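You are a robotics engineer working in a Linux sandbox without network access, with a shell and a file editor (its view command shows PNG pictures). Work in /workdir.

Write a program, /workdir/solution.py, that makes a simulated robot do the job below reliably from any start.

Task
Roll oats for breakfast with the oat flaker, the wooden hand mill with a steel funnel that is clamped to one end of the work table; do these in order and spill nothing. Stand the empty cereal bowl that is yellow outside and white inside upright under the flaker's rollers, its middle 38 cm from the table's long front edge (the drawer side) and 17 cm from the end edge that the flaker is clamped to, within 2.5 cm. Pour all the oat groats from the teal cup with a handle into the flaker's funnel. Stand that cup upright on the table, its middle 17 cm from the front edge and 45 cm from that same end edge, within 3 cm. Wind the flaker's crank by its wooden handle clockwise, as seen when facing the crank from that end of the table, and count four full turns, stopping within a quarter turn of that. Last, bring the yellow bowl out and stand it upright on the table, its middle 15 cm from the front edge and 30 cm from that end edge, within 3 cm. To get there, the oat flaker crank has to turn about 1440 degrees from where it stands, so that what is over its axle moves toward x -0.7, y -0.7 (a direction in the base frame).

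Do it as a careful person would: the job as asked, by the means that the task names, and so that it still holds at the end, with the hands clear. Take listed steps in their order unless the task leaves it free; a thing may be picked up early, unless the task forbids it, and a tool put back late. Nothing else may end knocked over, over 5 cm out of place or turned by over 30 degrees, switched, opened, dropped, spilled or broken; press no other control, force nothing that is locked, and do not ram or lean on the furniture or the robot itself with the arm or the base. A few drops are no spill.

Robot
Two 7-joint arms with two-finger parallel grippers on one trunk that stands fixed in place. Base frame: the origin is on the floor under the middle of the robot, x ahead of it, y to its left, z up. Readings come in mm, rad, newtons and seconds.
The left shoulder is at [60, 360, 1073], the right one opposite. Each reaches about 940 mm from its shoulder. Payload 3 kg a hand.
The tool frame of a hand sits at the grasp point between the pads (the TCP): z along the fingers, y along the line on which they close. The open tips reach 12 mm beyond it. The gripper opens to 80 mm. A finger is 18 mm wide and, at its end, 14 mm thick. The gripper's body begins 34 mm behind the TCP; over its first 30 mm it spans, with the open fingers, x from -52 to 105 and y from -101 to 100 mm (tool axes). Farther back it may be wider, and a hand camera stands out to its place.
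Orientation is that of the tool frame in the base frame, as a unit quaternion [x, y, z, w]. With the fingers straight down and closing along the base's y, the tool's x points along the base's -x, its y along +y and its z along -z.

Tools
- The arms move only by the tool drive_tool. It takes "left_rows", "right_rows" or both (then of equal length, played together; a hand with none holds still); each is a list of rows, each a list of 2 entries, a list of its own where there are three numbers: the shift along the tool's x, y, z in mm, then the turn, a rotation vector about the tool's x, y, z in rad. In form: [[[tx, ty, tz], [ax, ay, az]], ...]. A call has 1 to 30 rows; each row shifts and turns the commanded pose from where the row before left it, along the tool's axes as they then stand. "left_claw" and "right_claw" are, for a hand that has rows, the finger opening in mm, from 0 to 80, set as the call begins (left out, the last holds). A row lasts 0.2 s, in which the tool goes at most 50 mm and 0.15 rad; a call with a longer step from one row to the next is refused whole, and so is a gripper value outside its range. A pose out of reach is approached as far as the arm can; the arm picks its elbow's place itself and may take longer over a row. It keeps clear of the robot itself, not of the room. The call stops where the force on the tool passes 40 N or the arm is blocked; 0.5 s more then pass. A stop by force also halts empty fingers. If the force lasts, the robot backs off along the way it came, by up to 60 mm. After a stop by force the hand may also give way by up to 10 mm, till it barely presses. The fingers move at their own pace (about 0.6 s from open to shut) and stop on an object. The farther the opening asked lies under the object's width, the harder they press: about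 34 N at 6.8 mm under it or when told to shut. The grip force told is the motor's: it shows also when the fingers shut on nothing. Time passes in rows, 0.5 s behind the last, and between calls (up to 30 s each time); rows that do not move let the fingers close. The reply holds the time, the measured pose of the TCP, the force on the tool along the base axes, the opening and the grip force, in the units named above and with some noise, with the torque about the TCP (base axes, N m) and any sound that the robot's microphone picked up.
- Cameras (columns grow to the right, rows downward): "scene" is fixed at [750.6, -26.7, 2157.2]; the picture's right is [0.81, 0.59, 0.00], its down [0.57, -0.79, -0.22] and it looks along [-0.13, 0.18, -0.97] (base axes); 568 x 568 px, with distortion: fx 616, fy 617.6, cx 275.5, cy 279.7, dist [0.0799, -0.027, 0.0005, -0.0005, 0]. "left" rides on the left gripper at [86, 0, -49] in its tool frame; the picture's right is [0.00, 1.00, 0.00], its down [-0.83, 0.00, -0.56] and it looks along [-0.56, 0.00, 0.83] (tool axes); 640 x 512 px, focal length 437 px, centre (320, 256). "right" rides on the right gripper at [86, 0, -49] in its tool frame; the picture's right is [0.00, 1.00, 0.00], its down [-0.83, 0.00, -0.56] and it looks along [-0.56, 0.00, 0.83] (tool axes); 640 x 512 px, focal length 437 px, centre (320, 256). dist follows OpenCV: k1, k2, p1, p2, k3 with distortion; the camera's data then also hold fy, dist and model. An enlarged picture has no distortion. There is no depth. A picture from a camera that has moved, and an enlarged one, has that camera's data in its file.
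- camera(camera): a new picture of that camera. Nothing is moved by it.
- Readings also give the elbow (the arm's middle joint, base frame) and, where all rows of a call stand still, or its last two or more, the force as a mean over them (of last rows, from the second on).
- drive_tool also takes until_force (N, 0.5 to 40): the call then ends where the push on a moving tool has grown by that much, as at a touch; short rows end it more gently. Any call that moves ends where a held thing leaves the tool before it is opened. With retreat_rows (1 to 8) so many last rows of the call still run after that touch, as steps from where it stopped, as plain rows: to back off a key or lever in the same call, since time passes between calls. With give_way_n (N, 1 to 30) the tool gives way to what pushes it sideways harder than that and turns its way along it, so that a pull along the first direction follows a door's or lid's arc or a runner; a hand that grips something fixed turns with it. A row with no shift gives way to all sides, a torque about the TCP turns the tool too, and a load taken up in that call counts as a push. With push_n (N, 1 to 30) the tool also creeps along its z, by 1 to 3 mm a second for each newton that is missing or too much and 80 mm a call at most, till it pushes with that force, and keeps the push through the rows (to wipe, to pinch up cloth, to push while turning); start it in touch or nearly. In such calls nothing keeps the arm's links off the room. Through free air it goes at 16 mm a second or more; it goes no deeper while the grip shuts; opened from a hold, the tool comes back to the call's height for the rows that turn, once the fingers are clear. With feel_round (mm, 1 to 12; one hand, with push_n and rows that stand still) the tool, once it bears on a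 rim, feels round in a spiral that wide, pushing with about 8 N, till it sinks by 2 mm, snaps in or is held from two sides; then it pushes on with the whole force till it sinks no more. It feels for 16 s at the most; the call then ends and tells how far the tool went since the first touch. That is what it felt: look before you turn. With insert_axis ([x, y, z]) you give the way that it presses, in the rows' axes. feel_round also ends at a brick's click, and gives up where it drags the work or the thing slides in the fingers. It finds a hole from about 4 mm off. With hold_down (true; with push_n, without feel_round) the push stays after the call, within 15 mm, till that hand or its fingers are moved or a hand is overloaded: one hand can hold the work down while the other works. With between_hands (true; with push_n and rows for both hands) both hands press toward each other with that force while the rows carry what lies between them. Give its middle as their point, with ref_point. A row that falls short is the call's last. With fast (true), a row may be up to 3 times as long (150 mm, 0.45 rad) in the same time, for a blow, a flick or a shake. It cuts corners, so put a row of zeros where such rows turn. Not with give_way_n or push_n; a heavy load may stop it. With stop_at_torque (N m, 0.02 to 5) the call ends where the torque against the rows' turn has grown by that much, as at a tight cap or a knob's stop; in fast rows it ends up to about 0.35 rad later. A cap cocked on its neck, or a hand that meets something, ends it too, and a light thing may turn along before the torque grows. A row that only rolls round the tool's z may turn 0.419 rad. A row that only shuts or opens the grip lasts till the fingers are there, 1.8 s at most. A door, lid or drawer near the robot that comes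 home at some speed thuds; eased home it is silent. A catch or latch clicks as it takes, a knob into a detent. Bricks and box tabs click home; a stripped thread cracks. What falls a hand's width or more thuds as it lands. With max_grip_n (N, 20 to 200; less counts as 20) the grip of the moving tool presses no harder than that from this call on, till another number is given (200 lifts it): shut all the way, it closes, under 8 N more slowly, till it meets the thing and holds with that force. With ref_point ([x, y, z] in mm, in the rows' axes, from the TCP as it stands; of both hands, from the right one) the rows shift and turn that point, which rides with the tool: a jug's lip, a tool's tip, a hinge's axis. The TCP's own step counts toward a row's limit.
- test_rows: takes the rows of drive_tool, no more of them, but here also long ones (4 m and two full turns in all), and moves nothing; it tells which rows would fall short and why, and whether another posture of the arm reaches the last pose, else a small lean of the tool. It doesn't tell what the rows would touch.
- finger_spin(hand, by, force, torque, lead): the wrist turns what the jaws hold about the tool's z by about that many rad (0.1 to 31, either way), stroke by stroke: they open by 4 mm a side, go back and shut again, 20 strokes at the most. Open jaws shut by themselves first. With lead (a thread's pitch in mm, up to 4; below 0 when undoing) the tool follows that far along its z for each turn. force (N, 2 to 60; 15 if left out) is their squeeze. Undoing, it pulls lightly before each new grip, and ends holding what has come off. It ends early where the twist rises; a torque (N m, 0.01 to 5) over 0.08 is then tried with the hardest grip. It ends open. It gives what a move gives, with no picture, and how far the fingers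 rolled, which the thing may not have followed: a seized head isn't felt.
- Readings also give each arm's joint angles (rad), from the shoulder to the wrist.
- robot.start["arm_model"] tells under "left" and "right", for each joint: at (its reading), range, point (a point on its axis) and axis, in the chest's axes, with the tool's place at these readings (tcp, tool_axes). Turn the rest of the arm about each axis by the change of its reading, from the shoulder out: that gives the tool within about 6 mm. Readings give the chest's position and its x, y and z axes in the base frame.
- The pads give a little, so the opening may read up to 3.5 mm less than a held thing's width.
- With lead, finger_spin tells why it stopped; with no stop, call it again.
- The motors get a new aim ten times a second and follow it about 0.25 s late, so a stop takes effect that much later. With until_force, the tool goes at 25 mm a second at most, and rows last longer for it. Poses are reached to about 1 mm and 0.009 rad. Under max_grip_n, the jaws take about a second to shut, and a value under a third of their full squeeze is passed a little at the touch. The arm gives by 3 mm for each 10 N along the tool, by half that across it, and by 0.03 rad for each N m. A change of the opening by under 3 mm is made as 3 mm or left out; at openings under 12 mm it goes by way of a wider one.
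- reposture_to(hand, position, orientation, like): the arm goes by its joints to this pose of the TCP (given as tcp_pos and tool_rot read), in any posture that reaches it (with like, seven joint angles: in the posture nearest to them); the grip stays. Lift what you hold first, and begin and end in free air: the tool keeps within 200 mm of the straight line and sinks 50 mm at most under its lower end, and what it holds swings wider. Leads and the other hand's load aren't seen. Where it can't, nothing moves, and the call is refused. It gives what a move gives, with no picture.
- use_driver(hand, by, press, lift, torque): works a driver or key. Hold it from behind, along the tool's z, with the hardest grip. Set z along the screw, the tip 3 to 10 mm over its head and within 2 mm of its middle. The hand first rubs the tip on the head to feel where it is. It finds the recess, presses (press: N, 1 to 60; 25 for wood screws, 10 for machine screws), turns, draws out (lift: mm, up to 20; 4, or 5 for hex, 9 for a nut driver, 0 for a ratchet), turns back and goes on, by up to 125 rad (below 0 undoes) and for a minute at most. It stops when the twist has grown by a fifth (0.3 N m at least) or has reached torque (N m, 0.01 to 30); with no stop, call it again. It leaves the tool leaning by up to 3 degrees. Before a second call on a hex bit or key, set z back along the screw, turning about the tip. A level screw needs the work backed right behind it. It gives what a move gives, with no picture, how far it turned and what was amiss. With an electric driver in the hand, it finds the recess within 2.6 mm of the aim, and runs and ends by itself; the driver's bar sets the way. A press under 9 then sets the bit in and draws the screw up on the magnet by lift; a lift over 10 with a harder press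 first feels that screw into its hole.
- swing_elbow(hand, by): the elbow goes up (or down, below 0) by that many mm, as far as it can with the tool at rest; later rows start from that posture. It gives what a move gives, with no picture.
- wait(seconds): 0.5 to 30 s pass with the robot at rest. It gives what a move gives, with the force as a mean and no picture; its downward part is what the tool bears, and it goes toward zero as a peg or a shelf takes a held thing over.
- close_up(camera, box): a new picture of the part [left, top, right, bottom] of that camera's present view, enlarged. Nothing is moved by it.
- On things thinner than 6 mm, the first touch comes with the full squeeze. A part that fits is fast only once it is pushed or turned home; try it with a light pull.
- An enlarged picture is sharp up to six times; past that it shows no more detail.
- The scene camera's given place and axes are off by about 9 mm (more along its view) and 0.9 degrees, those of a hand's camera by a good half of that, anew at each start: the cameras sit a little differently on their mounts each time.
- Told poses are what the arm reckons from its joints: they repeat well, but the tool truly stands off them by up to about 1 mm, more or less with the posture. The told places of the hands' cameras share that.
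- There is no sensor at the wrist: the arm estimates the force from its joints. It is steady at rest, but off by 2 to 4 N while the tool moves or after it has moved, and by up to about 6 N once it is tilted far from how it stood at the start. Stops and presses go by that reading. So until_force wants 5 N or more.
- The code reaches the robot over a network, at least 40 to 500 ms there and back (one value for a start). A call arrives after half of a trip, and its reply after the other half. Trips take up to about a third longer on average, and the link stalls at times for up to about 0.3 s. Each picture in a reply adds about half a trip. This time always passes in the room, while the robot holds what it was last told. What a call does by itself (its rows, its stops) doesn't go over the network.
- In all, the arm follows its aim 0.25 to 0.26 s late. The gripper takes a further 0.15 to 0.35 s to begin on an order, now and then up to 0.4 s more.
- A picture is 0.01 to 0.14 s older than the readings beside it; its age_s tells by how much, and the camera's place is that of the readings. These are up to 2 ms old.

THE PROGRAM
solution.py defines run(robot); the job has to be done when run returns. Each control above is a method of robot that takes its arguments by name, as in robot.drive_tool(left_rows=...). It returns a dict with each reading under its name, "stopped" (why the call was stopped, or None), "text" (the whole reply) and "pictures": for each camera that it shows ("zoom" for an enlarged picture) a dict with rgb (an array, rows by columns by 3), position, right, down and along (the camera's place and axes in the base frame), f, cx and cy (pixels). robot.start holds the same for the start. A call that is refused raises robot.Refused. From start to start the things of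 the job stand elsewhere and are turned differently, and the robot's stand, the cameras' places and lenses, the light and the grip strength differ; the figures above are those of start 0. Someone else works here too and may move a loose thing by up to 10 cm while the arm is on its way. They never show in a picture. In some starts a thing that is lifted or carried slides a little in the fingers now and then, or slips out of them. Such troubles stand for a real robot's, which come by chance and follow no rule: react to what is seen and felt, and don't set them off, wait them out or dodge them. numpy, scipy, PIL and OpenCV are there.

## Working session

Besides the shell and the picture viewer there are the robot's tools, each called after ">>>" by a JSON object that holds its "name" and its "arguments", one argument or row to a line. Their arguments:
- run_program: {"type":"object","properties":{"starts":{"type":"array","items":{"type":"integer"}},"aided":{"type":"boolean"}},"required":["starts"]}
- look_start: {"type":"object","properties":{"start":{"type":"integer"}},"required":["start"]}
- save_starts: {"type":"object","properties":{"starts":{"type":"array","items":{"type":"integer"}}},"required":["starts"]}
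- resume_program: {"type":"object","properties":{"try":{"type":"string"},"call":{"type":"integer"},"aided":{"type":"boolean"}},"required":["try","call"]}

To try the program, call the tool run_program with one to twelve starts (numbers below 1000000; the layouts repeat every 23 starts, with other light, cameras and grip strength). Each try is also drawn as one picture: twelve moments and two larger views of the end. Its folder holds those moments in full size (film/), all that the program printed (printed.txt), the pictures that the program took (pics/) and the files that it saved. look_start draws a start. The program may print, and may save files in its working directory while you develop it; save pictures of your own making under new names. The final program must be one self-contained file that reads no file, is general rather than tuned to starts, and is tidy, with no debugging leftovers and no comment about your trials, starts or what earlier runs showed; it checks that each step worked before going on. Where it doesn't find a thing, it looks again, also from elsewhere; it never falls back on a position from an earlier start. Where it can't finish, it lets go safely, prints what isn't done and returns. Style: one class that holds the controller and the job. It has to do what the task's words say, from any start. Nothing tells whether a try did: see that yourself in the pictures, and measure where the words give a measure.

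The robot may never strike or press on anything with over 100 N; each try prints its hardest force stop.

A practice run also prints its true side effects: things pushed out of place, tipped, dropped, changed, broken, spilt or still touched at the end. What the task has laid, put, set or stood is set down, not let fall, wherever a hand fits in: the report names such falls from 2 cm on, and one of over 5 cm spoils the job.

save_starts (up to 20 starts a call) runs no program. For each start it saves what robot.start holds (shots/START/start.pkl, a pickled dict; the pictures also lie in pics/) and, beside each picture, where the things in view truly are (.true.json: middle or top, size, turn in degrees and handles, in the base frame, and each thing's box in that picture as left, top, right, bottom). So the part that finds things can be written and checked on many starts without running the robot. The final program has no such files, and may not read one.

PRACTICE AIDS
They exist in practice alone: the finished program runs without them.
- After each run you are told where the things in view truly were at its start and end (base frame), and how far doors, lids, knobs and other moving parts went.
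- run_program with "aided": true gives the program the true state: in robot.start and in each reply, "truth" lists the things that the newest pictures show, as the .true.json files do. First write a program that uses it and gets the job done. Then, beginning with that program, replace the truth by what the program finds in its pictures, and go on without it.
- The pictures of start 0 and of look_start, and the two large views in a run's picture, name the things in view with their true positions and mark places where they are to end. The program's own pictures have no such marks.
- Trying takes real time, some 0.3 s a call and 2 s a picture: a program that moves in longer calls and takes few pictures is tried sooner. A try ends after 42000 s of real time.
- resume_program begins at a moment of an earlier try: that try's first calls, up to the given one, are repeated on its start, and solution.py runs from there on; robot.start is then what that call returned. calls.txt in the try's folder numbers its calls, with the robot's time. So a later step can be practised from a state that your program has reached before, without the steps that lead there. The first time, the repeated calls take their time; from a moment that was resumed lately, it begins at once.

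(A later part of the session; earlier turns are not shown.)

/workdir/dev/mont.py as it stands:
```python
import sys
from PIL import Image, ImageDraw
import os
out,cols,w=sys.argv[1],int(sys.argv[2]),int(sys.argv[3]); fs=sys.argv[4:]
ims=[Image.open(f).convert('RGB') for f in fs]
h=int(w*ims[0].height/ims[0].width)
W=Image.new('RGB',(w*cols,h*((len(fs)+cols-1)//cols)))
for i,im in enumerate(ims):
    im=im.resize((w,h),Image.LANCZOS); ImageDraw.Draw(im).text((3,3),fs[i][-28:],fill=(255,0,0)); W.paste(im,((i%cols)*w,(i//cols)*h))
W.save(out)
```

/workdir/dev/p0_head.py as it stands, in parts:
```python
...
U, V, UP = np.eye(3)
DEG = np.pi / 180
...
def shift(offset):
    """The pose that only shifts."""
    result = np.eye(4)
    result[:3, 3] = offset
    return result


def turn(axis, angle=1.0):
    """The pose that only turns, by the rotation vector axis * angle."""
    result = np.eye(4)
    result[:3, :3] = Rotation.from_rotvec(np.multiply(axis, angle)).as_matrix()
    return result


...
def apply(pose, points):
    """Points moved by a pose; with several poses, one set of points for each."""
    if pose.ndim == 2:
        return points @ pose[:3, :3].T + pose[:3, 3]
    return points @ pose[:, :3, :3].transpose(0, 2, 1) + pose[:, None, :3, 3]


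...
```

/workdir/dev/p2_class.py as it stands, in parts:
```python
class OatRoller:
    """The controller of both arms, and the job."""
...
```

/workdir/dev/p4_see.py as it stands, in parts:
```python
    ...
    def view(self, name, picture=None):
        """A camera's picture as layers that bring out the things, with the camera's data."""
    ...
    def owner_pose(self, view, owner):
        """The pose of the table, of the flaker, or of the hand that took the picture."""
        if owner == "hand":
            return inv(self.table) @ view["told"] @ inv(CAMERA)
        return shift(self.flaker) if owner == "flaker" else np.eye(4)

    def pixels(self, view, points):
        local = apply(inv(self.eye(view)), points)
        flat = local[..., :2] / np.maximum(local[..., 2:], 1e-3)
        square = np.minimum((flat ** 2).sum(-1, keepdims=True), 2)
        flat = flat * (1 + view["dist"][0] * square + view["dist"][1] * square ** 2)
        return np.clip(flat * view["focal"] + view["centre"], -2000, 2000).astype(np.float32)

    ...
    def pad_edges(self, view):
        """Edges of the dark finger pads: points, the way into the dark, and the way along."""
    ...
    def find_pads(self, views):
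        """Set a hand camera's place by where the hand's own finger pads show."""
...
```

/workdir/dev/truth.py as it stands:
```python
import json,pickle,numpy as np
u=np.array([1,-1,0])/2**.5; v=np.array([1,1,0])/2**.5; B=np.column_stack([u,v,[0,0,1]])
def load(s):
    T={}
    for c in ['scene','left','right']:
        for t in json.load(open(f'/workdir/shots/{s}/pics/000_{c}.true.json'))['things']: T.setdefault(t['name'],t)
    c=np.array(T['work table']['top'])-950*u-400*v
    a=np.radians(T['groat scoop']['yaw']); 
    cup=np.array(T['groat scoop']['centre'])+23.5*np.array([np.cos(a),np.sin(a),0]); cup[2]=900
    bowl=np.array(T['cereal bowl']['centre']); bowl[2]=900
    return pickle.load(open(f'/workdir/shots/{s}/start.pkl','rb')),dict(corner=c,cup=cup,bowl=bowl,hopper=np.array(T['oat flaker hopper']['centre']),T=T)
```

```bash
cd /workdir; cat runs/006_start1/printed.txt | cut -c1-240 | head -130; ls runs/006_start1/pics | head -60; cat runs/006_start1/calls.txt | tail -20
```

```text
True
rest t 3.0 [-263.89  417.61  524.9 ] [-0.26 -0.6   0.    1.7   0.01  2.   -0.61] F [0.1, 0.8, -0.6] w 80.1 0.0 None []
[ 0.82  0.13  0.2   2.07 -0.59  1.3   1.44] [[ -0.69  -0.61  -0.38  28.99]
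 [ -0.45   0.78  -0.44 -35.66]
 [  0.56  -0.13  -0.81  62.17]
 [  0.     0.     0.     1.  ]]
True
pre t 9.2 [ 79.13 174.01 116.1 ] [ 0.72  0.13  0.29  2.07 -0.61  1.32  1.45] F [-0.5, 0.1, 0.1] w 80.1 0.1 None []
     cereal bowl [158.04 108.67  30.  ] 42.0 0 [900.0, 959.0] {}
     groat scoop [284.61 122.11  35.  ] -135.0 0 [900.0, 970.0] {}
True
at t 11.1 [127.   162.34  46.1 ] [ 0.76  0.18  0.15  2.2  -0.68  1.12  1.49] F [-1.3, 0.7, -0.6] w 36.3 0.1 None []
     cereal bowl [158.04 108.67  30.  ] 42.0 0 [900.0, 959.0] {}
     groat scoop [284.61 122.11  35.  ] -135.0 0 [900.0, 970.0] {}
closed t 13.0 [127.07 162.13  46.5 ] [ 0.76  0.18  0.15  2.19 -0.69  1.13  1.49] F [-1.5, -0.6, 1.1] w 5.7 22.8 None []
     cereal bowl [160.87 110.09  31.  ] 46.0 2 [898.0, 963.0] {}
     groat scoop [284.61 122.11  35.  ] -135.0 0 [900.0, 970.0] {}
lifted t 14.2 [126.79 162.13  81.2 ] [ 0.76  0.12  0.16  2.18 -0.65  1.18  1.44] F [-1.1, 0.4, -3.2] w 5.4 23.0 None []
     cereal bowl [160.16 110.79  62.  ] 45.0 3 [927.0, 997.0] {}
     groat scoop [284.61 122.11  35.  ] -135.0 0 [900.0, 970.0] {}
over t 20.5 [169.92 317.55  80.4 ] [-0.53  0.86  1.24  1.99 -0.48  0.54 -1.63] F [-1.6, 1.8, -1.9] w 5.4 22.7 None []
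     cereal bowl [166.53 377.37  61.  ] -165.0 3 [926.0, 996.0] {}
     groat scoop [284.61 122.11  35.  ] -135.0 0 [900.0, 970.0] {}
     cereal bowl [166.53 377.37  61.  ] -165.0 3 [926.0, 996.0] {}
     groat scoop [284.61 122.11  35.  ] -135.0 0 [900.0, 970.0] {}
low t 21.8 [169.57 317.62  54.2 ] [-0.5   0.88  1.19  2.   -0.51  0.49 -1.63] F [-0.2, 1.2, -2.8] w 5.4 22.9 None []
down t 23.6 [171.62 317.41  48.2 ] [-0.5   0.9   1.18  2.01 -0.52  0.46 -1.64] F [-0.6, 0.9, 0.2] w 5.7 23.5 stopped in row 6 (right hand): the force on the tool changed by as much as was asked; the commanded pose now lies on the row's line
[170.   317.88  46.02]
open t 25.3 [170.06 317.55  47.2 ] [-0.49  0.89  1.18  2.   -0.51  0.48 -1.64] F [-1.1, 1.0, 0.6] w 35.7 0.1 None []
back t 26.9 [204.36 285.94 115.2 ] [-0.71  0.82  1.37  2.04 -0.44  0.64 -1.69] F [0.7, 1.7, -0.6] w 35.7 0.1 None []
     cereal bowl [166.53 377.37  30.  ] -165.0 0 [900.0, 959.0] {}
     groat scoop [284.61 122.11  35.  ] -135.0 0 [900.0, 970.0] {}
[-0.72  0.79  1.36  2.06 -0.37  0.6  -1.74]
[ 1.18 -0.37 -1.28  2.6   1.08  0.93  0.82] [[  0.34   0.25   0.91 -49.85]
 [  0.59  -0.81  -0.     0.  ]
 [  0.73   0.53  -0.42  30.24]
 [  0.     0.     0.     1.  ]] 81.00000000000003 109.99999999999999
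True
pre t 46.5 [333.83  30.61  93.5 ] [ 1.19 -0.37 -1.29  2.6   1.07  0.93  0.82] F [-0.4, 0.0, 0.8] w 79.5 0.0 None []
     cereal bowl [166.53 377.37  30.  ] -165.0 0 [900.0, 959.0] {}
     groat scoop [284.61 122.11  35.  ] -135.0 0 [900.0, 970.0] {}
True
at t 48.4 [288.08  93.47  58.1 ] [ 1.74 -0.26 -1.64  2.55  1.36  0.86  0.67] F [-0.9, 1.4, 1.7] w 79.5 0.0 None []
     cereal bowl [166.53 377.37  30.  ] -165.0 0 [900.0, 959.0] {}
     groat scoop [284.61 122.11  35.  ] -135.0 0 [900.0, 970.0] {}
closed t 50.6 [288.36  93.47  57.5 ] [ 1.74 -0.27 -1.65  2.55  1.36  0.85  0.68] F [-0.8, 2.2, 1.6] w 67.5 23.0 None []
     cereal bowl [166.53 377.37  30.  ] -165.0 0 [900.0, 959.0] {}
     groat scoop [283.91 121.4   35.  ] -136.0 0 [900.0, 971.0] {}
raised t 56.2 [134.07 405.3  376.6 ] [ 1.16  0.53 -0.91  1.31  1.55  1.45  1.54] F [0.5, 0.7, -1.1] w 67.5 23.2 None []
     cereal bowl [166.53 377.37  30.  ] -165.0 0 [900.0, 959.0] {}
     groat scoop [119.86 429.7  354.  ] -116.0 0 [1219.0, 1290.0] {}
tilt 30 t 59.9 [134.78 405.73 387.3 ] [ 1.37  0.53 -1.1   1.28  1.23  1.27  1.4 ] F [-1.1, 1.6, -1.7] w 67.5 22.8 None []
tilt 50 t 61.8 [129.4  405.16 384.8 ] [ 1.58  0.54 -1.22  1.36  1.    1.06  1.31] F [-0.9, -0.1, -0.7] w 67.5 22.4 None []
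tilt 60 t 63.2 [125.94 404.24 380.3 ] [ 1.69  0.57 -1.31  1.42  0.93  0.96  1.26] F [-0.8, 0.6, -0.8] w 67.5 22.8 None []
     cereal bowl [166.53 377.37  30.  ] -165.0 0 [900.0, 959.0] {}
     groat scoop [134.   433.94 361.  ] -120.0 61 [1207.0, 1315.0] {}
tilt 70 t 64.7 [119.64 402.76 374.3 ] [ 1.79  0.61 -1.38  1.49  0.85  0.84  1.23] F [-1.8, 2.3, -0.6] w 67.5 22.7 None []
     cereal bowl [166.53 377.37  30.  ] -165.0 0 [900.0, 959.0] {}
     groat scoop [131.17 432.53 358.  ] -121.0 71 [1207.0, 1310.0] {}
tilt 80 t 66.1 [113.99 401.91 366.1 ] [ 1.88  0.67 -1.44  1.56  0.8   0.71  1.19] F [-2.2, 1.7, 0.5] w 67.5 22.7 None []
     cereal bowl [166.53 377.37  30.  ] -165.0 0 [900.0, 959.0] {}
     groat scoop [128.34 432.53 353.  ] -122.0 81 [1206.0, 1301.0] {}
tilt 88 t 67.3 [108.68 401.41 358.8 ] [ 1.93  0.73 -1.48  1.61  0.76  0.62  1.18] F [-2.3, 1.4, 0.3] w 67.5 22.8 None []
     cereal bowl [166.53 377.37  30.  ] -165.0 0 [900.0, 959.0] {}
     groat scoop [124.1  432.53 349.  ] -124.0 89 [1206.0, 1292.0] {}
     cereal bowl [166.53 377.37  30.  ] -165.0 0 [900.0, 959.0] {}
     groat scoop [124.1  432.53 349.  ] -124.0 89 [1206.0, 1292.0] {}
tilt 96 t 68.8 [102.82 400.07 357.9 ] [ 1.97  0.82 -1.53  1.65  0.74  0.55  1.15] F [-1.5, 3.0, -0.2] w 67.5 22.9 None []
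     cereal bowl [166.53 377.37  30.  ] -165.0 0 [900.0, 959.0] {}
     groat scoop [119.86 431.11 351.  ] -125.0 97 [1205.0, 1297.0] {}
tilt 104 t 70.1 [ 98.15 398.09 358.6 ] [ 2.    0.88 -1.56  1.69  0.71  0.47  1.14] F [-0.9, 2.4, 1.7] w 67.5 22.4 None []
     cereal bowl [166.53 377.37  30.  ] -165.0 0 [900.0, 959.0] {}
     groat scoop [115.61 429.7  355.  ] -126.0 104 [1205.0, 1304.0] {}
     cereal bowl [166.53 377.37  30.  ] -165.0 0 [900.0, 959.0] {}
     groat scoop [115.61 429.7  355.  ] -126.0 104 [1205.0, 1304.0] {}
tilt 112 t 71.5 [ 92.   398.16 359.  ] [ 2.02  0.97 -1.58  1.72  0.68  0.39  1.13] F [-2.3, 2.3, -0.5] w 67.5 22.9 None []
     cereal bowl [166.53 377.37  30.  ] -165.0 0 [900.0, 959.0] {}
     groat scoop [110.66 428.99 358.  ] -127.0 113 [1206.0, 1311.0] {}
tilt 120 t 72.8 [ 86.83 396.96 357.6 ] [ 2.03  1.05 -1.61  1.75  0.65  0.32  1.13] F [-2.1, 2.0, 0.9] w 67.5 22.9 None []
     cereal bowl [166.53 377.37  30.  ] -165.0 0 [900.0, 959.0] {}
     groat scoop [104.3  428.28 361.  ] -128.0 121 [1206.0, 1315.0] {}
tilt 125 t 73.8 [ 83.3  396.68 357.2 ] [ 2.04  1.1  -1.62  1.76  0.64  0.28  1.13] F [-1.5, 0.9, 1.2] w 67.5 23.3 None []
     cereal bowl [166.53 377.37  30.  ] -165.0 0 [900.0, 959.0] {}
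     groat scoop [100.76 427.58 362.  ] -129.0 125 [1207.0, 1317.0] {}
     cereal bowl [166.53 377.37  30.  ] -165.0 0 [900.0, 959.0] {}
     groat scoop [100.76 427.58 362.  ] -129.0 125 [1207.0, 1317.0] {}
righted t 79.4 [133.36 405.16 376.1 ] [ 1.17  0.53 -0.92  1.32  1.55  1.45  1.54] F [1.2, 1.7, -0.7] w 67.5 22.9 None []
     cereal bowl [166.53 377.37  30.  ] -165.0 0 [900.0, 959.0] {}
     groat scoop [119.15 430.41 353.  ] -116.0 1 [1218.0, 1289.0] {}
over t 84.0 [455.1  165.88  94.5 ] [ 0.6   0.75 -0.94  1.69  1.46  1.9   0.75] F [-1.9, 1.6, 0.0] w 67.5 23.0 None []
low t 85.2 [455.73 165.24  66.7 ] [ 0.58  0.79 -0.91  1.69  1.47  1.89  0.71] F [0.8, 1.7, 0.1] w 67.5 23.2 None []
down t 87.5 [456.3 165.1  57.6] [ 0.57  0.8  -0.89  1.69  1.48  1.89  0.7 ] F [0.8, 2.1, 1.6] w 67.5 22.7 stopped in row 8 (right hand): the force on the tool changed by as much as was asked; the commanded pose now lies on the row's line, a
[455.26 166.45  57.96]
open t 89.0 [456.23 165.03  57.6 ] [ 0.57  0.8  -0.89  1.69  1.48  1.89  0.7 ] F [0.3, 2.3, 2.0] w 79.5 0.0 None []
back t 90.6 [517.96 123.8   94.2 ] [ 0.42  0.83 -0.92  1.54  1.43  2.02  0.72] F [0.7, 2.2, 0.4] w 79.5 0.0 None []
     cereal bowl [166.53 377.37  30.  ] -165.0 0 [900.0, 959.0] {}
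     groat scoop [442.3 190.7  35. ] -116.0 0 [900.0, 970.0] {}
[ 0.43  0.85 -0.94  1.54  1.45  2.03  0.73]
     cereal bowl [166.53 377.37  30.  ] -165.0 0 [900.0, 959.0] {}
     groat scoop [442.3 190.7  35. ] -116.0 0 [900.0, 970.0] {}
000_left.json
000_left.png
000_right.json
000_right.png
000_scene.json
000_scene.png
006_right.json
006_right.png
009_right.json
009_right.png
011_right.json
011_right.png
014_right.json
014_right.png
017_right.json
017_right.png
018_scene.json
018_scene.png
024_right.json
024_right.png
036_right.json
036_right.png
039_right.json
039_right.png
041_right.json
041_right.png
044_right.json
044_right.png
049_right.json
049_right.png
051_right.json
051_right.png
053_right.json
053_right.png
056_right.json
056_right.png
057_scene.json
057_scene.png
059_right.json
059_right.png
061_right.json
061_right.png
062_scene.json
062_scene.png
064_right.json
064_right.png
066_right.json
066_right.png
068_right.json
068_right.png
069_scene.json
069_scene.png
072_right.json
072_right.png
080_right.json
080_right.png
081_scene.json
081_scene.png
49 68.9 s camera
50 70.1 s drive_tool
51 70.1 s camera
52 70.2 s camera
53 71.5 s drive_tool
54 71.6 s camera
55 72.8 s drive_tool
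56 72.8 s camera
57 73.8 s drive_tool
58 73.9 s camera
59 74.0 s camera
60 79.4 s drive_tool
61 79.4 s camera
62 84.0 s drive_tool
63 85.2 s drive_tool
64 87.5 s drive_tool
65 89.0 s drive_tool
66 90.6 s drive_tool
67 90.6 s camera
68 90.7 s camera
```

View /workdir/runs/006_start1/film.png

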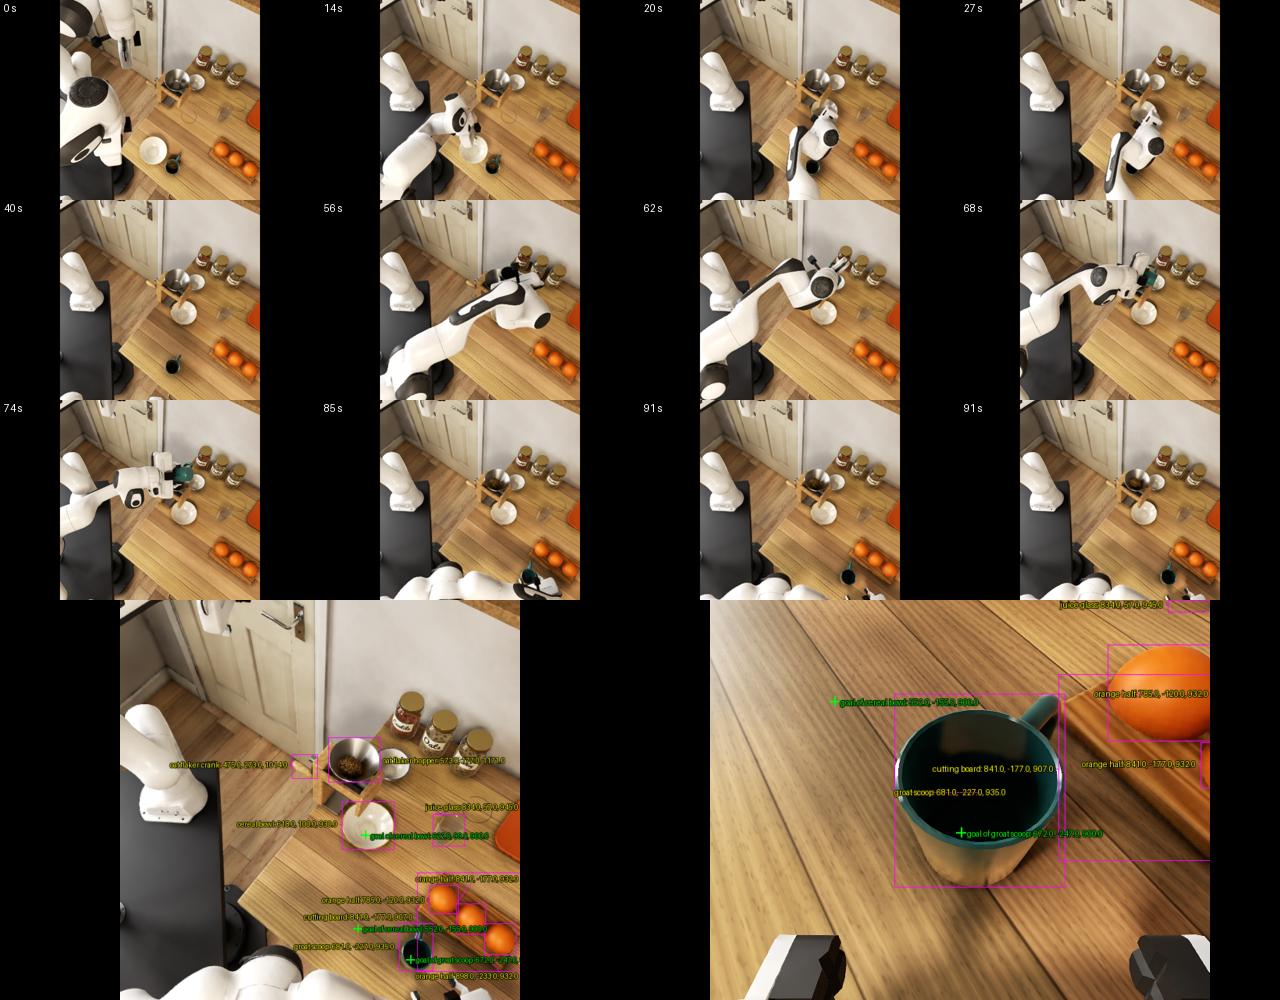

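```bash
cd /workdir; P=runs/006_start1/pics; python dev/mont.py /tmp/m.png 4 400 $P/006_right.png $P/009_right.png $P/011_right.png $P/014_right.png $P/017_right.png $P/024_right.png $P/036_right.png $P/039_right.png $P/041_right.png $P/044_right.png $P/056_right.png $P/061_right.png $P/064_right.png $P/066_right.png $P/068_right.png $P/072_right.png; ls $P | tail; ls runs/004_start0/pics runs/005_start0/pics; cat dev/e3.py
```

```text
068_right.json
068_right.png
069_scene.json
069_scene.png
072_right.json
072_right.png
080_right.json
080_right.png
081_scene.json
081_scene.png
runs/004_start0/pics:
000_left.json
000_left.png
000_right.json
000_right.png
000_scene.json
000_scene.png
002_zoom.json
002_zoom.png
005_zoom.json
005_zoom.png
007_zoom.json
007_zoom.png
010_right.json
010_right.png
012_left.json
012_left.png
014_left.json
014_left.png
017_left.json
017_left.png
019_left.json
019_left.png
020_scene.json
020_scene.png
024_left.json
024_left.png
029_left.json
029_left.png
034_left.json
034_left.png
038_left.json
038_left.png
042_left.json
042_left.png

runs/005_start0/pics:
000_left.json
000_left.png
000_right.json
000_right.png
000_scene.json
000_scene.png
def run(robot):
    d=Dev(robot); d.table()
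    Z=np.array([0,0,1.]); u,v=d.u,d.v
    d.log.append(robot.start)
    rng=np.random.default_rng(1)
    for h,c in(('right',np.array([500,-330,1300.])),('left',np.array([430,400,1400.]))):
        for k in range(14):
            p=c+rng.uniform(-1,1,3)*[130,130,70]
            az=rng.uniform(-1.0,1.0); e=rng.uniform(.4,1.4)
            z=np.array([np.cos(az)*np.cos(e),np.sin(az)*np.cos(e),-np.sin(e)])
            R=frame(z,-Z if k<7 else -Z)@Rot.from_rotvec([0,0,rng.uniform(-1.3,1.3)]).as_matrix()
            d.go(h,[(p,R)])
        d.go(h,[(c,frame(-Z,[-1,0,0]))])
    import time
    for h,p,z,x,like in(('right',[450,-300,1200],[.7,0,-.7],Z,None),('right',[450,-300,1200],[.7,0,-.7],-Z,[0.8,0,-.7,2.2,0.5,.8,0]),('right',[300,-420,1400],-Z,[-1,0,0],[0,-.4,0,1.6,0,2,0])):
        k=dict(like=like) if like else {}
        try:
            r=robot.reposture_to(hand=h,position=p,orientation=Rot.from_matrix(frame(z,x)).as_quat().tolist(),**k); print(r['time_s'],r['right_tcp_pos'],r['right_joint angles'],r['stopped'],[l for l in r['text'].split('\n') if not l.startswith(('left_','right_','chest'))])
        except robot.Refused as e: print('refused',e)
    pickle.dump([{k:v for k,v in r.items() if k!='pictures'} for r in d.log],open('log.pkl','wb'))
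```

View /tmp/m.png

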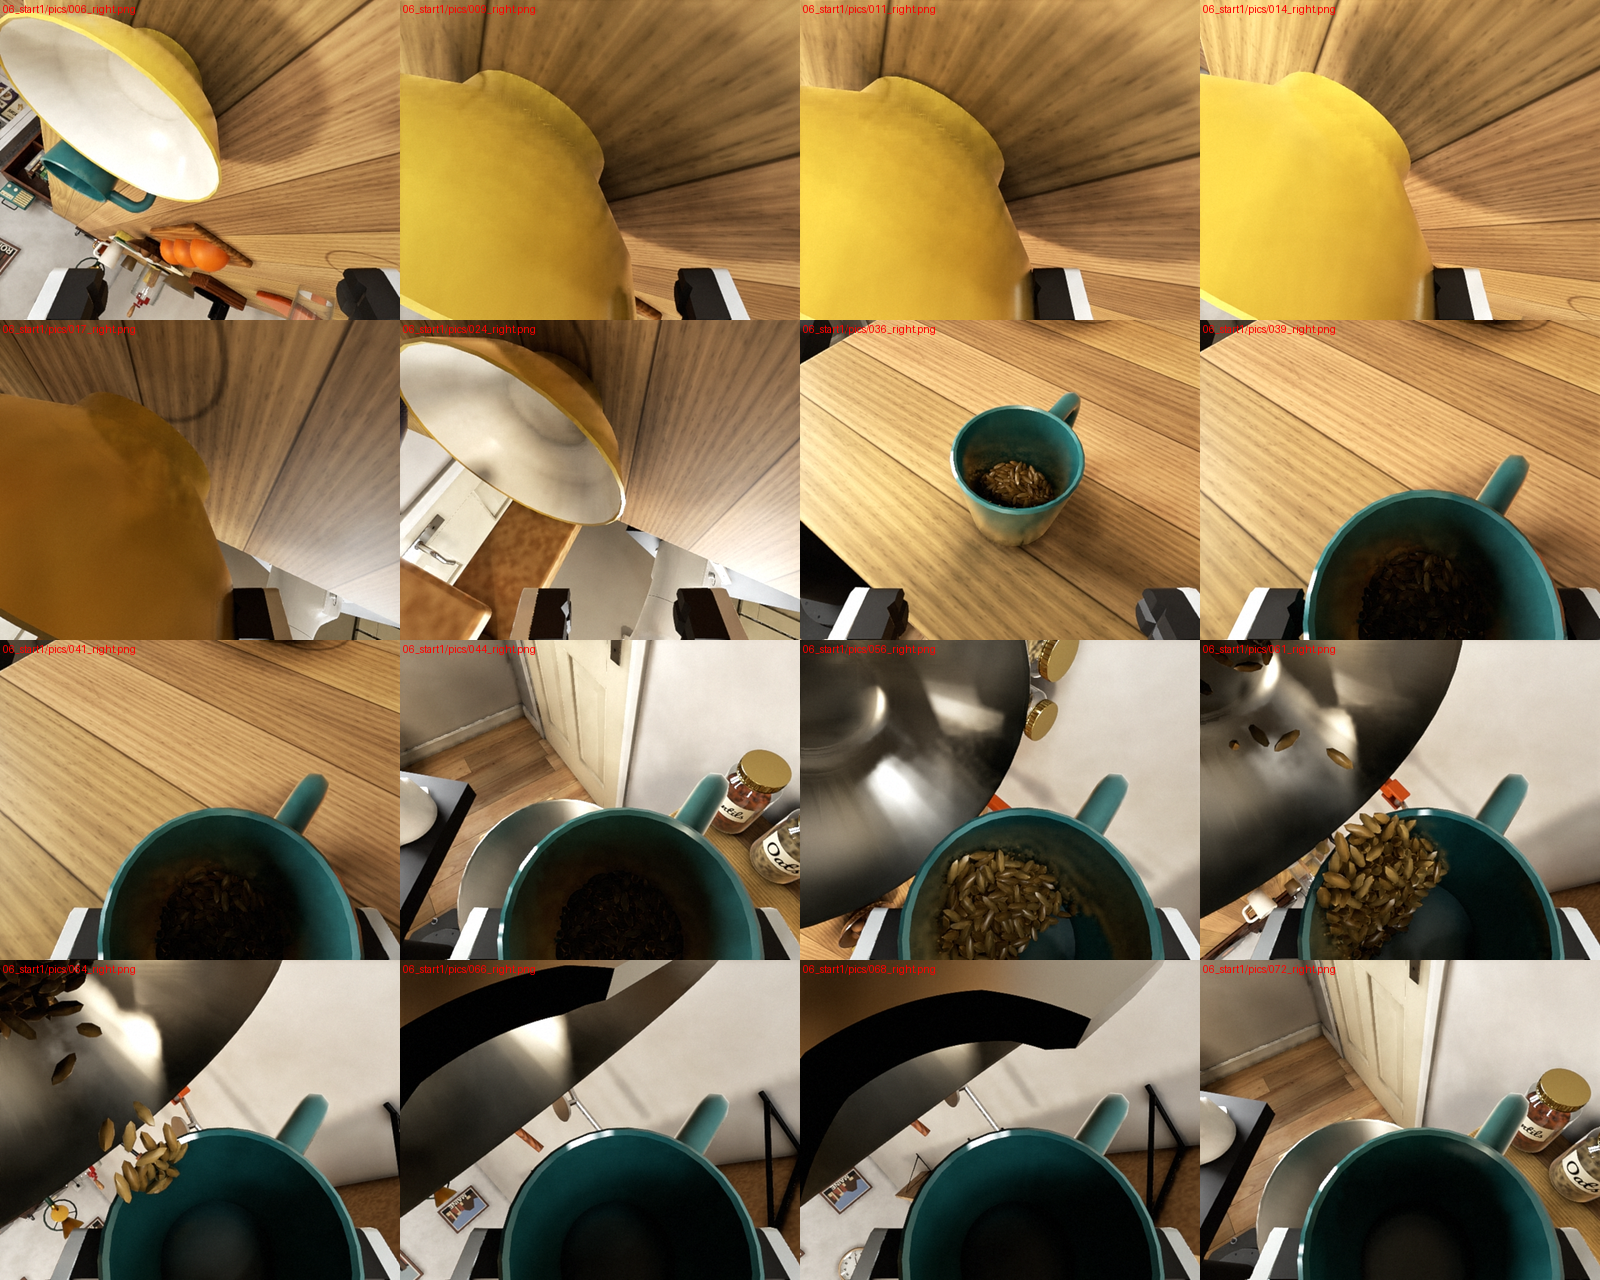

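```bash
cd /workdir; P=runs/004_start0/pics; python dev/mont.py /tmp/m.png 3 520 $P/012_left.png $P/014_left.png $P/017_left.png $P/019_left.png $P/024_left.png $P/029_left.png $P/034_left.png $P/038_left.png $P/042_left.png; cat dev/e2.py; cut -c1-220 runs/004_start0/printed.txt | head -50
```

```text
def run(robot):
    d=Dev(robot); d.table()
    Z=np.array([0,0,1.]); u,v=d.u,d.v
    cup=np.array([t for t in d.truth() if t['name']=='groat scoop'][0]['centre'])
    bowl=np.array([t for t in d.truth() if t['name']=='cereal bowl'][0]['centre'])
    # side views
    r=d.go('right',[d.campose(cup-300*u-150*v+60*Z+[0,0,60],cup,-Z)])
    robot.close_up(camera='right',box=[220,176,420,336])
    r=d.go('right',[d.campose(bowl-330*v+40*Z,bowl,-Z)])
    robot.close_up(camera='right',box=[190,152,450,360])
    r=d.go('right',[d.campose(bowl-100*v+300*Z,bowl,-v)])
    robot.close_up(camera='right',box=[170,136,470,376])
    # look at the left hand
    r=d.go('right',[d.campose(np.array([330,-150,1300.]),np.array([400,276,1520]),-Z)])
    robot.camera(camera='right')
    # crank
    a=np.radians(45)
    R=frame(np.cos(a)*u-np.sin(a)*Z,-u)
    H=d.T(-80,400,75)
    d.go('left',[(H-120*R[:,2]+100*Z,R)])
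    robot.camera(camera='left')
    d.go('left',[(H-60*R[:,2],R)],claw=60)
    robot.camera(camera='left')
    d.go('left',[(H-3*R[:,2],R)],step=15)
    robot.camera(camera='left')
    r=robot.drive_tool(left_rows=[[[0,0,0],[0,0,0]]]*5,left_claw=0,max_grip_n=25); print(r['text'])
    robot.camera(camera='left')
    robot.camera(camera='scene')
    for k in range(12):
        way=[(H-3*R[:,2]+100*(Z+np.sin(t)*v-np.cos(t)*Z),R) for t in np.radians(k*30+np.arange(1,4)*10)]
        r=d.go('left',way)
        print('   torque',r['left_torque'],[t.get('now') for t in d.truth(r) if 'crank' in t['name']], r['left_grasp_force'])
        if r['stopped']: print(r['text']); break
        if k%3==2: robot.camera(camera='left')
    r=robot.drive_tool(left_rows=[[[0,0,0],[0,0,0]]]*3,left_claw=60)
    d.go('left',[(H-100*R[:,2],R)])
    robot.camera(camera='left')
    pickle.dump([{k:v for k,v in r.items() if k!='pictures'} for r in d.log],open('log.pkl','wb'))
right t 2.9 at [ 490.1 -100.6 1066. ] err 0.4 rot err 0.005 q [0.284, -0.271, 0.346, 2.485, -0.716, 0.651, 1.477] F [-0.7, 0.1, 0.6] w 80.0 []
right t 6.2 at [ 429.5 -131.2 1001.9] err 1.2 rot err 0.006 q [1.489, -0.497, -1.176, 2.597, -2.604, 0.012, 1.988] F [0.3, -0.1, 0.8] w 80.0 []
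right t 10.4 at [ 564.     2.3 1147.1] err 20.1 rot err 0.092 q [2.854, -0.876, -1.616, 1.347, -0.826, 1.855, 0.309] F [0.9, 0.5, -0.9] w 80.0 []
right t 14.2 at [ 340.5  -91.6 1379.8] err 1.1 rot err 0.005 q [1.868, -1.527, -0.81, 2.585, -0.96, 0.464, 0.084] F [-0.9, -0.1, 0.0] w 80.0 []
left t 17.1 at [ 576.8  456.4 1159.7] err 0.2 rot err 0.002 q [0.435, -0.374, -0.716, 2.311, 0.62, 0.81, -1.447] F [-0.8, -1.1, -0.5] w 80.0 []
left t 18.7 at [ 606.7  426.5 1017.8] err 0.4 rot err 0.002 q [0.625, -0.031, -0.857, 2.354, 1.145, 0.698, -1.904] F [-0.8, -0.2, -0.7] w 60.0 []
left t 20.3 at [634.8 398.8 977.5] err 1.1 rot err 0.002 q [0.625, 0.166, -0.806, 2.281, 1.372, 0.738, -2.016] F [-1.0, -1.8, 0.7] w 60.0 []
time_s: 23.4
left_tcp_pos: [634.7, 398.6, 977.2]
left_tool_rot: [0.353, 0.854, -0.148, 0.352]
left_wrist_force: [0.3, -1.0, 0.3]
left_mean force: [-0.13, -1.04, 0.27]
left_torque: [0.1, -0.01, 0.01]
left_width: 27.6
left_grasp_force: 20.5
left_joint angles: [0.625, 0.166, -0.806, 2.279, 1.37, 0.74, -2.014]
left_elbow: [182.9, 344.9, 1374.8]
right_tcp_pos: [340.4, -91.4, 1379.5]
right_tool_rot: [-0.487, 0.572, 0.429, 0.502]
right_wrist_force: [-1.1, 0.1, 0.5]
right_mean force: [-1.01, -0.01, 0.58]
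right_torque: [0.02, -0.1, -0.15]
right_width: 80.0
right_grasp_force: 0.1
right_joint angles: [1.869, -1.527, -0.81, 2.585, -0.958, 0.466, 0.084]
right_elbow: [209.0, -642.2, 1143.0]
left joints allow a turn about the tool's z of: [1.571, -4.014]
chest position: [-0.1, -0.0, 1073.1]
chest axes: [[1.0, 0.0, 0.0], [0.0, 1.0, 0.0], [0.0, 0.0, 1.0]]
left t 24.9 at [669.7 431.5 989.2] err 2.3 rot err 0.005 q [0.578, 0.288, -0.85, 2.136, 1.358, 0.867, -1.984] F [-2.9, -4.5, -3.0] w 27.2 []
   torque [0.19, -0.36, 0.09] [29.3] 19.3
left t 26.1 at [ 695.1  456.3 1027. ] err 3.1 rot err 0.005 q [0.524, 0.323, -0.866, 2.011, 1.281, 0.958, -1.888] F [-6.7, -6.4, -0.4] w 26.8 []
   torque [0.12, -0.24, -0.1] [57.5] 17.6
left t 27.6 at [ 706.1  466.9 1075.1] err 2.6 rot err 0.002 q [0.515, 0.286, -0.885, 1.936, 1.185, 0.998, -1.78] F [-6.0, -7.0, -2.5] w 26.6 []
   torque [0.21, -0.22, -0.14] [86.2] 17.2
left t 28.9 at [ 700.2  461.  1127.5] err 4.3 rot err 0.014 q [0.56, 0.168, -0.902, 1.93, 1.061, 0.976, -1.672] F [8.3, -1.7, -0.8] w 25.9 []
   torque [0.23, -0.24, -0.22] [113.8] 17.6
left t 30.1 at [ 673.5  437.2 1173.2] err 10.7 rot err 0.024 q [0.632, -0.051, -0.878, 2.016, 0.846, 0.874, -1.51] F [21.7, 4.3, 17.0] w 25.6 []
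   torque [0.36, -0.56, -0.1] [145.9] 19.2
left t 31.8 at [ 630.1  396.5 1179.2] err 5.6 rot err 0.025 q [0.675, -0.264, -0.808, 2.175, 0.628, 0.78, -1.316] F [2.2, -0.6, 17.7] w 27.5 []
   torque [0.31, 0.22, -0.05] [182.1] 19.8
left t 33.1 at [ 598.3  363.4 1157.7] err 6.3 rot err 0.007 q [0.641, -0.382, -0.698, 2.356, 0.593, 0.627, -1.274] F [-2.6, 2.3, 5.1] w 26.8 []
   torque [0.33, -0.1, 0.13] [209.8] 17.5
left t 34.3 at [ 575.8  338.2 1124.7] err 3.5 rot err 0.006 q [0.648, -0.424, -0.651, 2.487, 0.62, 0.51, -1.286] F [5.9, 5.4, -2.1] w 26.3 []
   torque [0.19, 0.01, -0.1] [236.5] 19.1
left t 35.5 at [ 564.9  326.2 1078.6] err 1.8 rot err 0.008 q [0.747, -0.407, -0.716, 2.569, 0.744, 0.391, -1.421] F [8.7, 5.2, 3.2] w 26.2 []
   torque [0.17, -0.06, -0.01] [264.9] 18.3
left t 36.9 at [ 571.3  332.2 1026.9] err 5.1 rot err 0.012 q [0.948, -0.305, -0.92, 2.552, 0.988, 0.349, -1.688] F [-6.4, -1.2, 2.6] w 26.2 []
   torque [0.37, -0.23, 0.19] [294.8] 17.6
left t 38.1 at [598.2 358.2 984.9] err 7.2 rot err 0.014 q [1.11, -0.01, -1.183, 2.421, 1.332, 0.586, -1.984] F [-11.7, -6.9, -14.6] w 26.2 []
```

View /tmp/m.png

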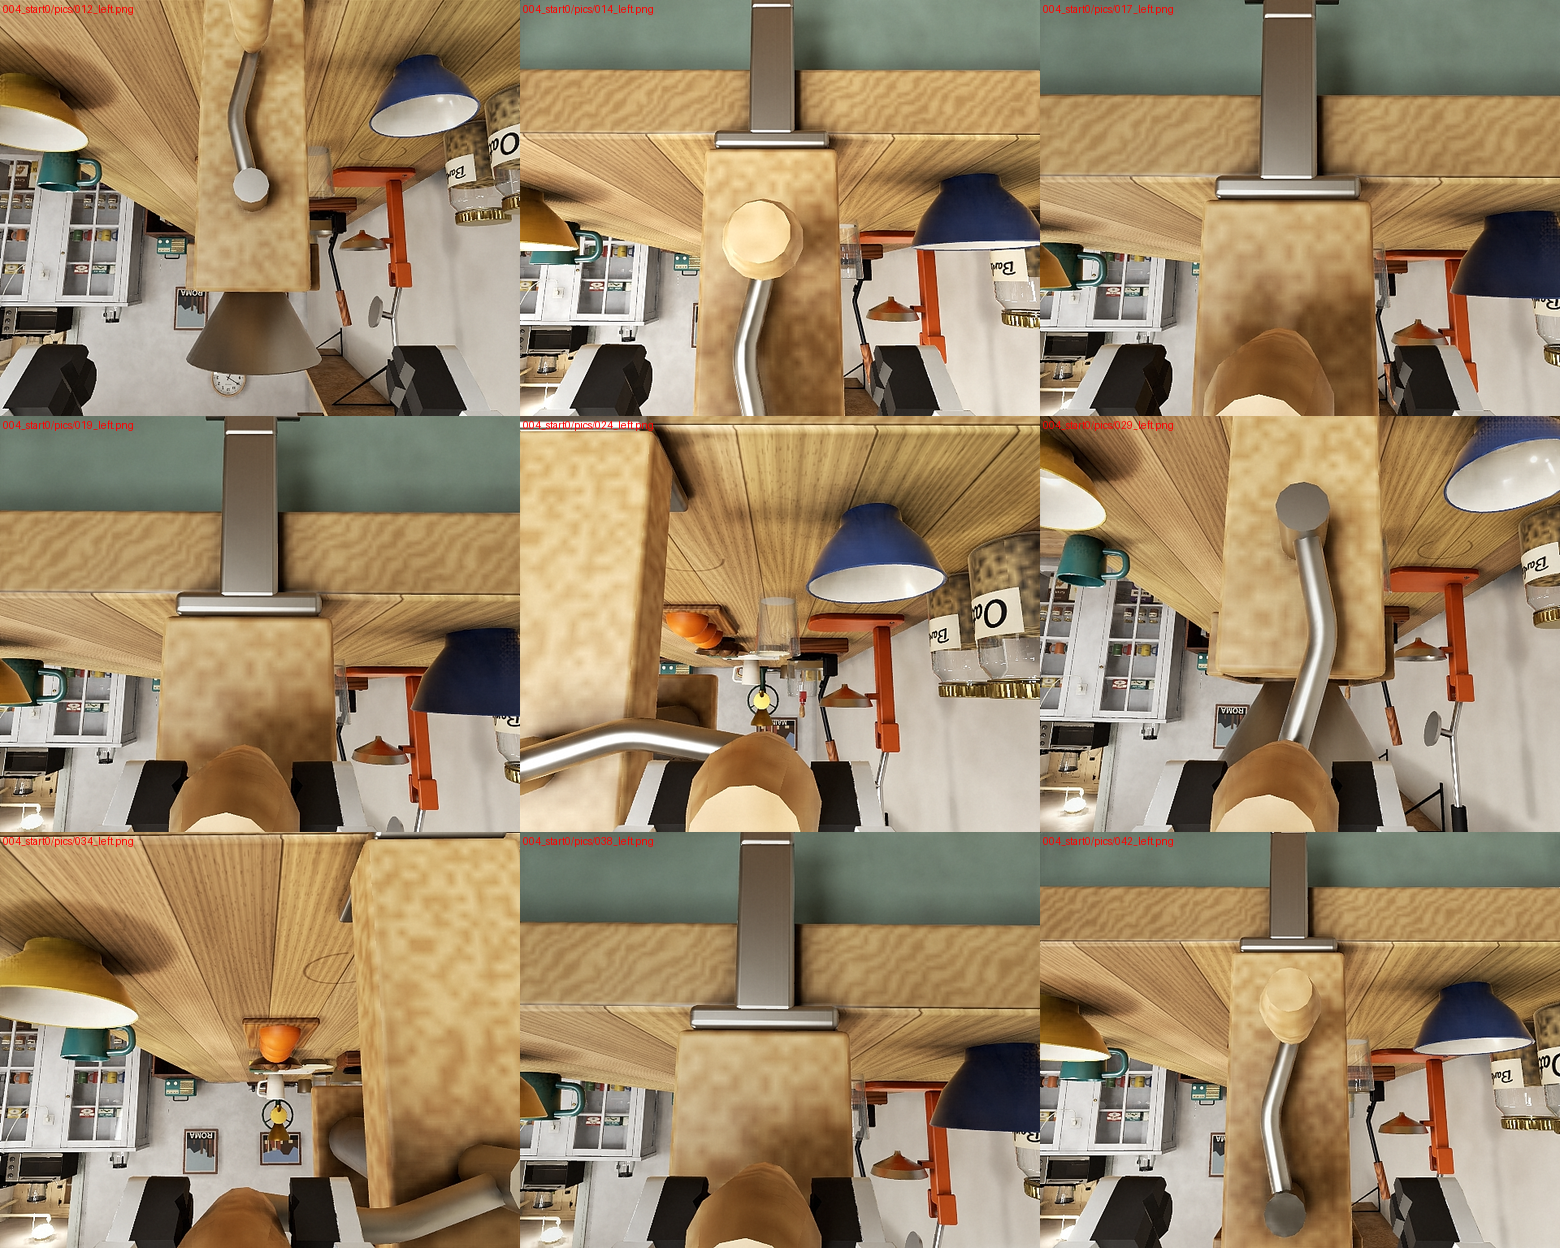

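```bash
cd /workdir; cat dev/meas.py; cat > dev/m2.py <<'EOF'
import sys,json; sys.path.insert(0,'/workdir/dev')
import truth as TR, numpy as np
from PIL import Image
exec(''.join(open(f'/workdir/dev/{n}.py').read() for n in('p0_head','p2_class','p3_move','p4_see')))
np.set_printoptions(suppress=True,precision=1,linewidth=220)
class Rb: pass
def pic(f):
    j=json.load(open(f+'.json')); j['rgb']=np.array(Image.open(f+'.png').convert('RGB')); return j
d,t=TR.load(0); r=Rb(); r.start=d; o=OatRoller(r)
o.table=shift(t['corner'])@turn(UP,-45*DEG)
P='/workdir/runs/004_start0/pics/'
vs=[]
for n,w in(('000',80),('012',80),('014',60),('042',60),('029',27)):
    o.state['left_width']=w; p=pic(P+n+'_left'); v=o.view('left',p); v['rgb']=p['rgb']; vs.append(v)
print(o.find_pads(vs[:4]), o.mounts['left'][:3,3])
ims=[]
for v in vs[1:]:
    im=cv2.resize(v['rgb'],None,fx=2,fy=2,interpolation=cv2.INTER_CUBIC)
    def dr(pts,c=(255,0,0)):
        for x,y in o.pixels(v,np.array(pts,float)): cv2.circle(im,(int((x+.5)*2),int((y+.5)*2)),1,c,-1)
    a=np.arange(0,360,15)*DEG; ring=np.c_[0*a,np.cos(a),np.sin(a)]
    dr(ring*10+[-45,400,175]); dr(ring*10.5+[-114,400,75])
    dr([[0,y,0] for y in range(250,560,10)],(0,0,255)); dr([[0,y,-40] for y in range(250,560,10)],(0,0,255))
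    dr([[-38,400-13*(1-abs(z-50)/50)+s,175-z] for z in range(15,90,5) for s in(-5,5)],(0,255,0))
    dr(apply(o.owner_pose(v,'hand'),o.pad_edges(v)[0]),(255,0,255))
    ims.append(im)
Image.fromarray(np.vstack([np.hstack(ims[:2]),np.hstack(ims[2:])])).resize((1920,1536),Image.LANCZOS).save('/tmp/m.png')
EOF
python dev/m2.py; python dev/mont.py /tmp/m2.png 3 568 shots/1/pics/000_scene.png shots/15/pics/000_scene.png runs/006_start1/pics/081_scene.png
```

```text
import json,numpy as np,cv2
u=np.array([1,-1,0])/2**.5; v=np.array([1,1,0])/2**.5; B=np.column_stack([u,v,[0,0,1]])
def cam(f):
    j=json.load(open(f.replace('.png','.json'))); return j
def ray(j,x,y):
    d=np.array(j['along'])+np.array(j['right'])*(x-j['cx'])/j['f']+np.array(j['down'])*(y-j['cy'])/j['f']
    return np.array(j['position']),d/np.linalg.norm(d)
def proj(j,P):
    d=np.atleast_2d(P)-np.array(j['position']); z=d@np.array(j['along'])
    return np.column_stack([j['cx']+j['f']*(d@np.array(j['right']))/z,j['cy']+j['f']*(d@np.array(j['down']))/z])
def tri(obs):
    A=0;b=0
    for j,x,y in obs:
        p,d=ray(j,x,y); M=np.eye(3)-np.outer(d,d); A=A+M; b=b+M@p
    return np.linalg.solve(A,b)
def box(lo,hi):
    import itertools
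    P=np.array(list(itertools.product(*zip(lo,hi))),float)
    return [(P[a],P[b]) for a in range(8) for b in range(a) if (P[a]!=P[b]).sum()==1]
def circ(c,r,ax=2,n=32):
    t=np.linspace(0,2*np.pi,n+1); P=np.tile(np.array(c,float),(n+1,1)); i,k=[a for a in range(3) if a!=ax]
    P[:,i]+=r*np.cos(t); P[:,k]+=r*np.sin(t); return list(zip(P[:-1],P[1:]))
def draw(f,segs,c,sc=2):
    j=cam(f); im=cv2.resize(cv2.imread(f),None,fx=sc,fy=sc)
    for a,b in segs:
        P=proj(j,np.array([c+B@a,c+B@b]))*sc*16
        cv2.line(im,tuple(int(x) for x in P[0]),tuple(int(x) for x in P[1]),(255,0,255),1,cv2.LINE_AA,4)
    return im
0.8112409859895706 [ 5.3 -5.3  4.7]
```

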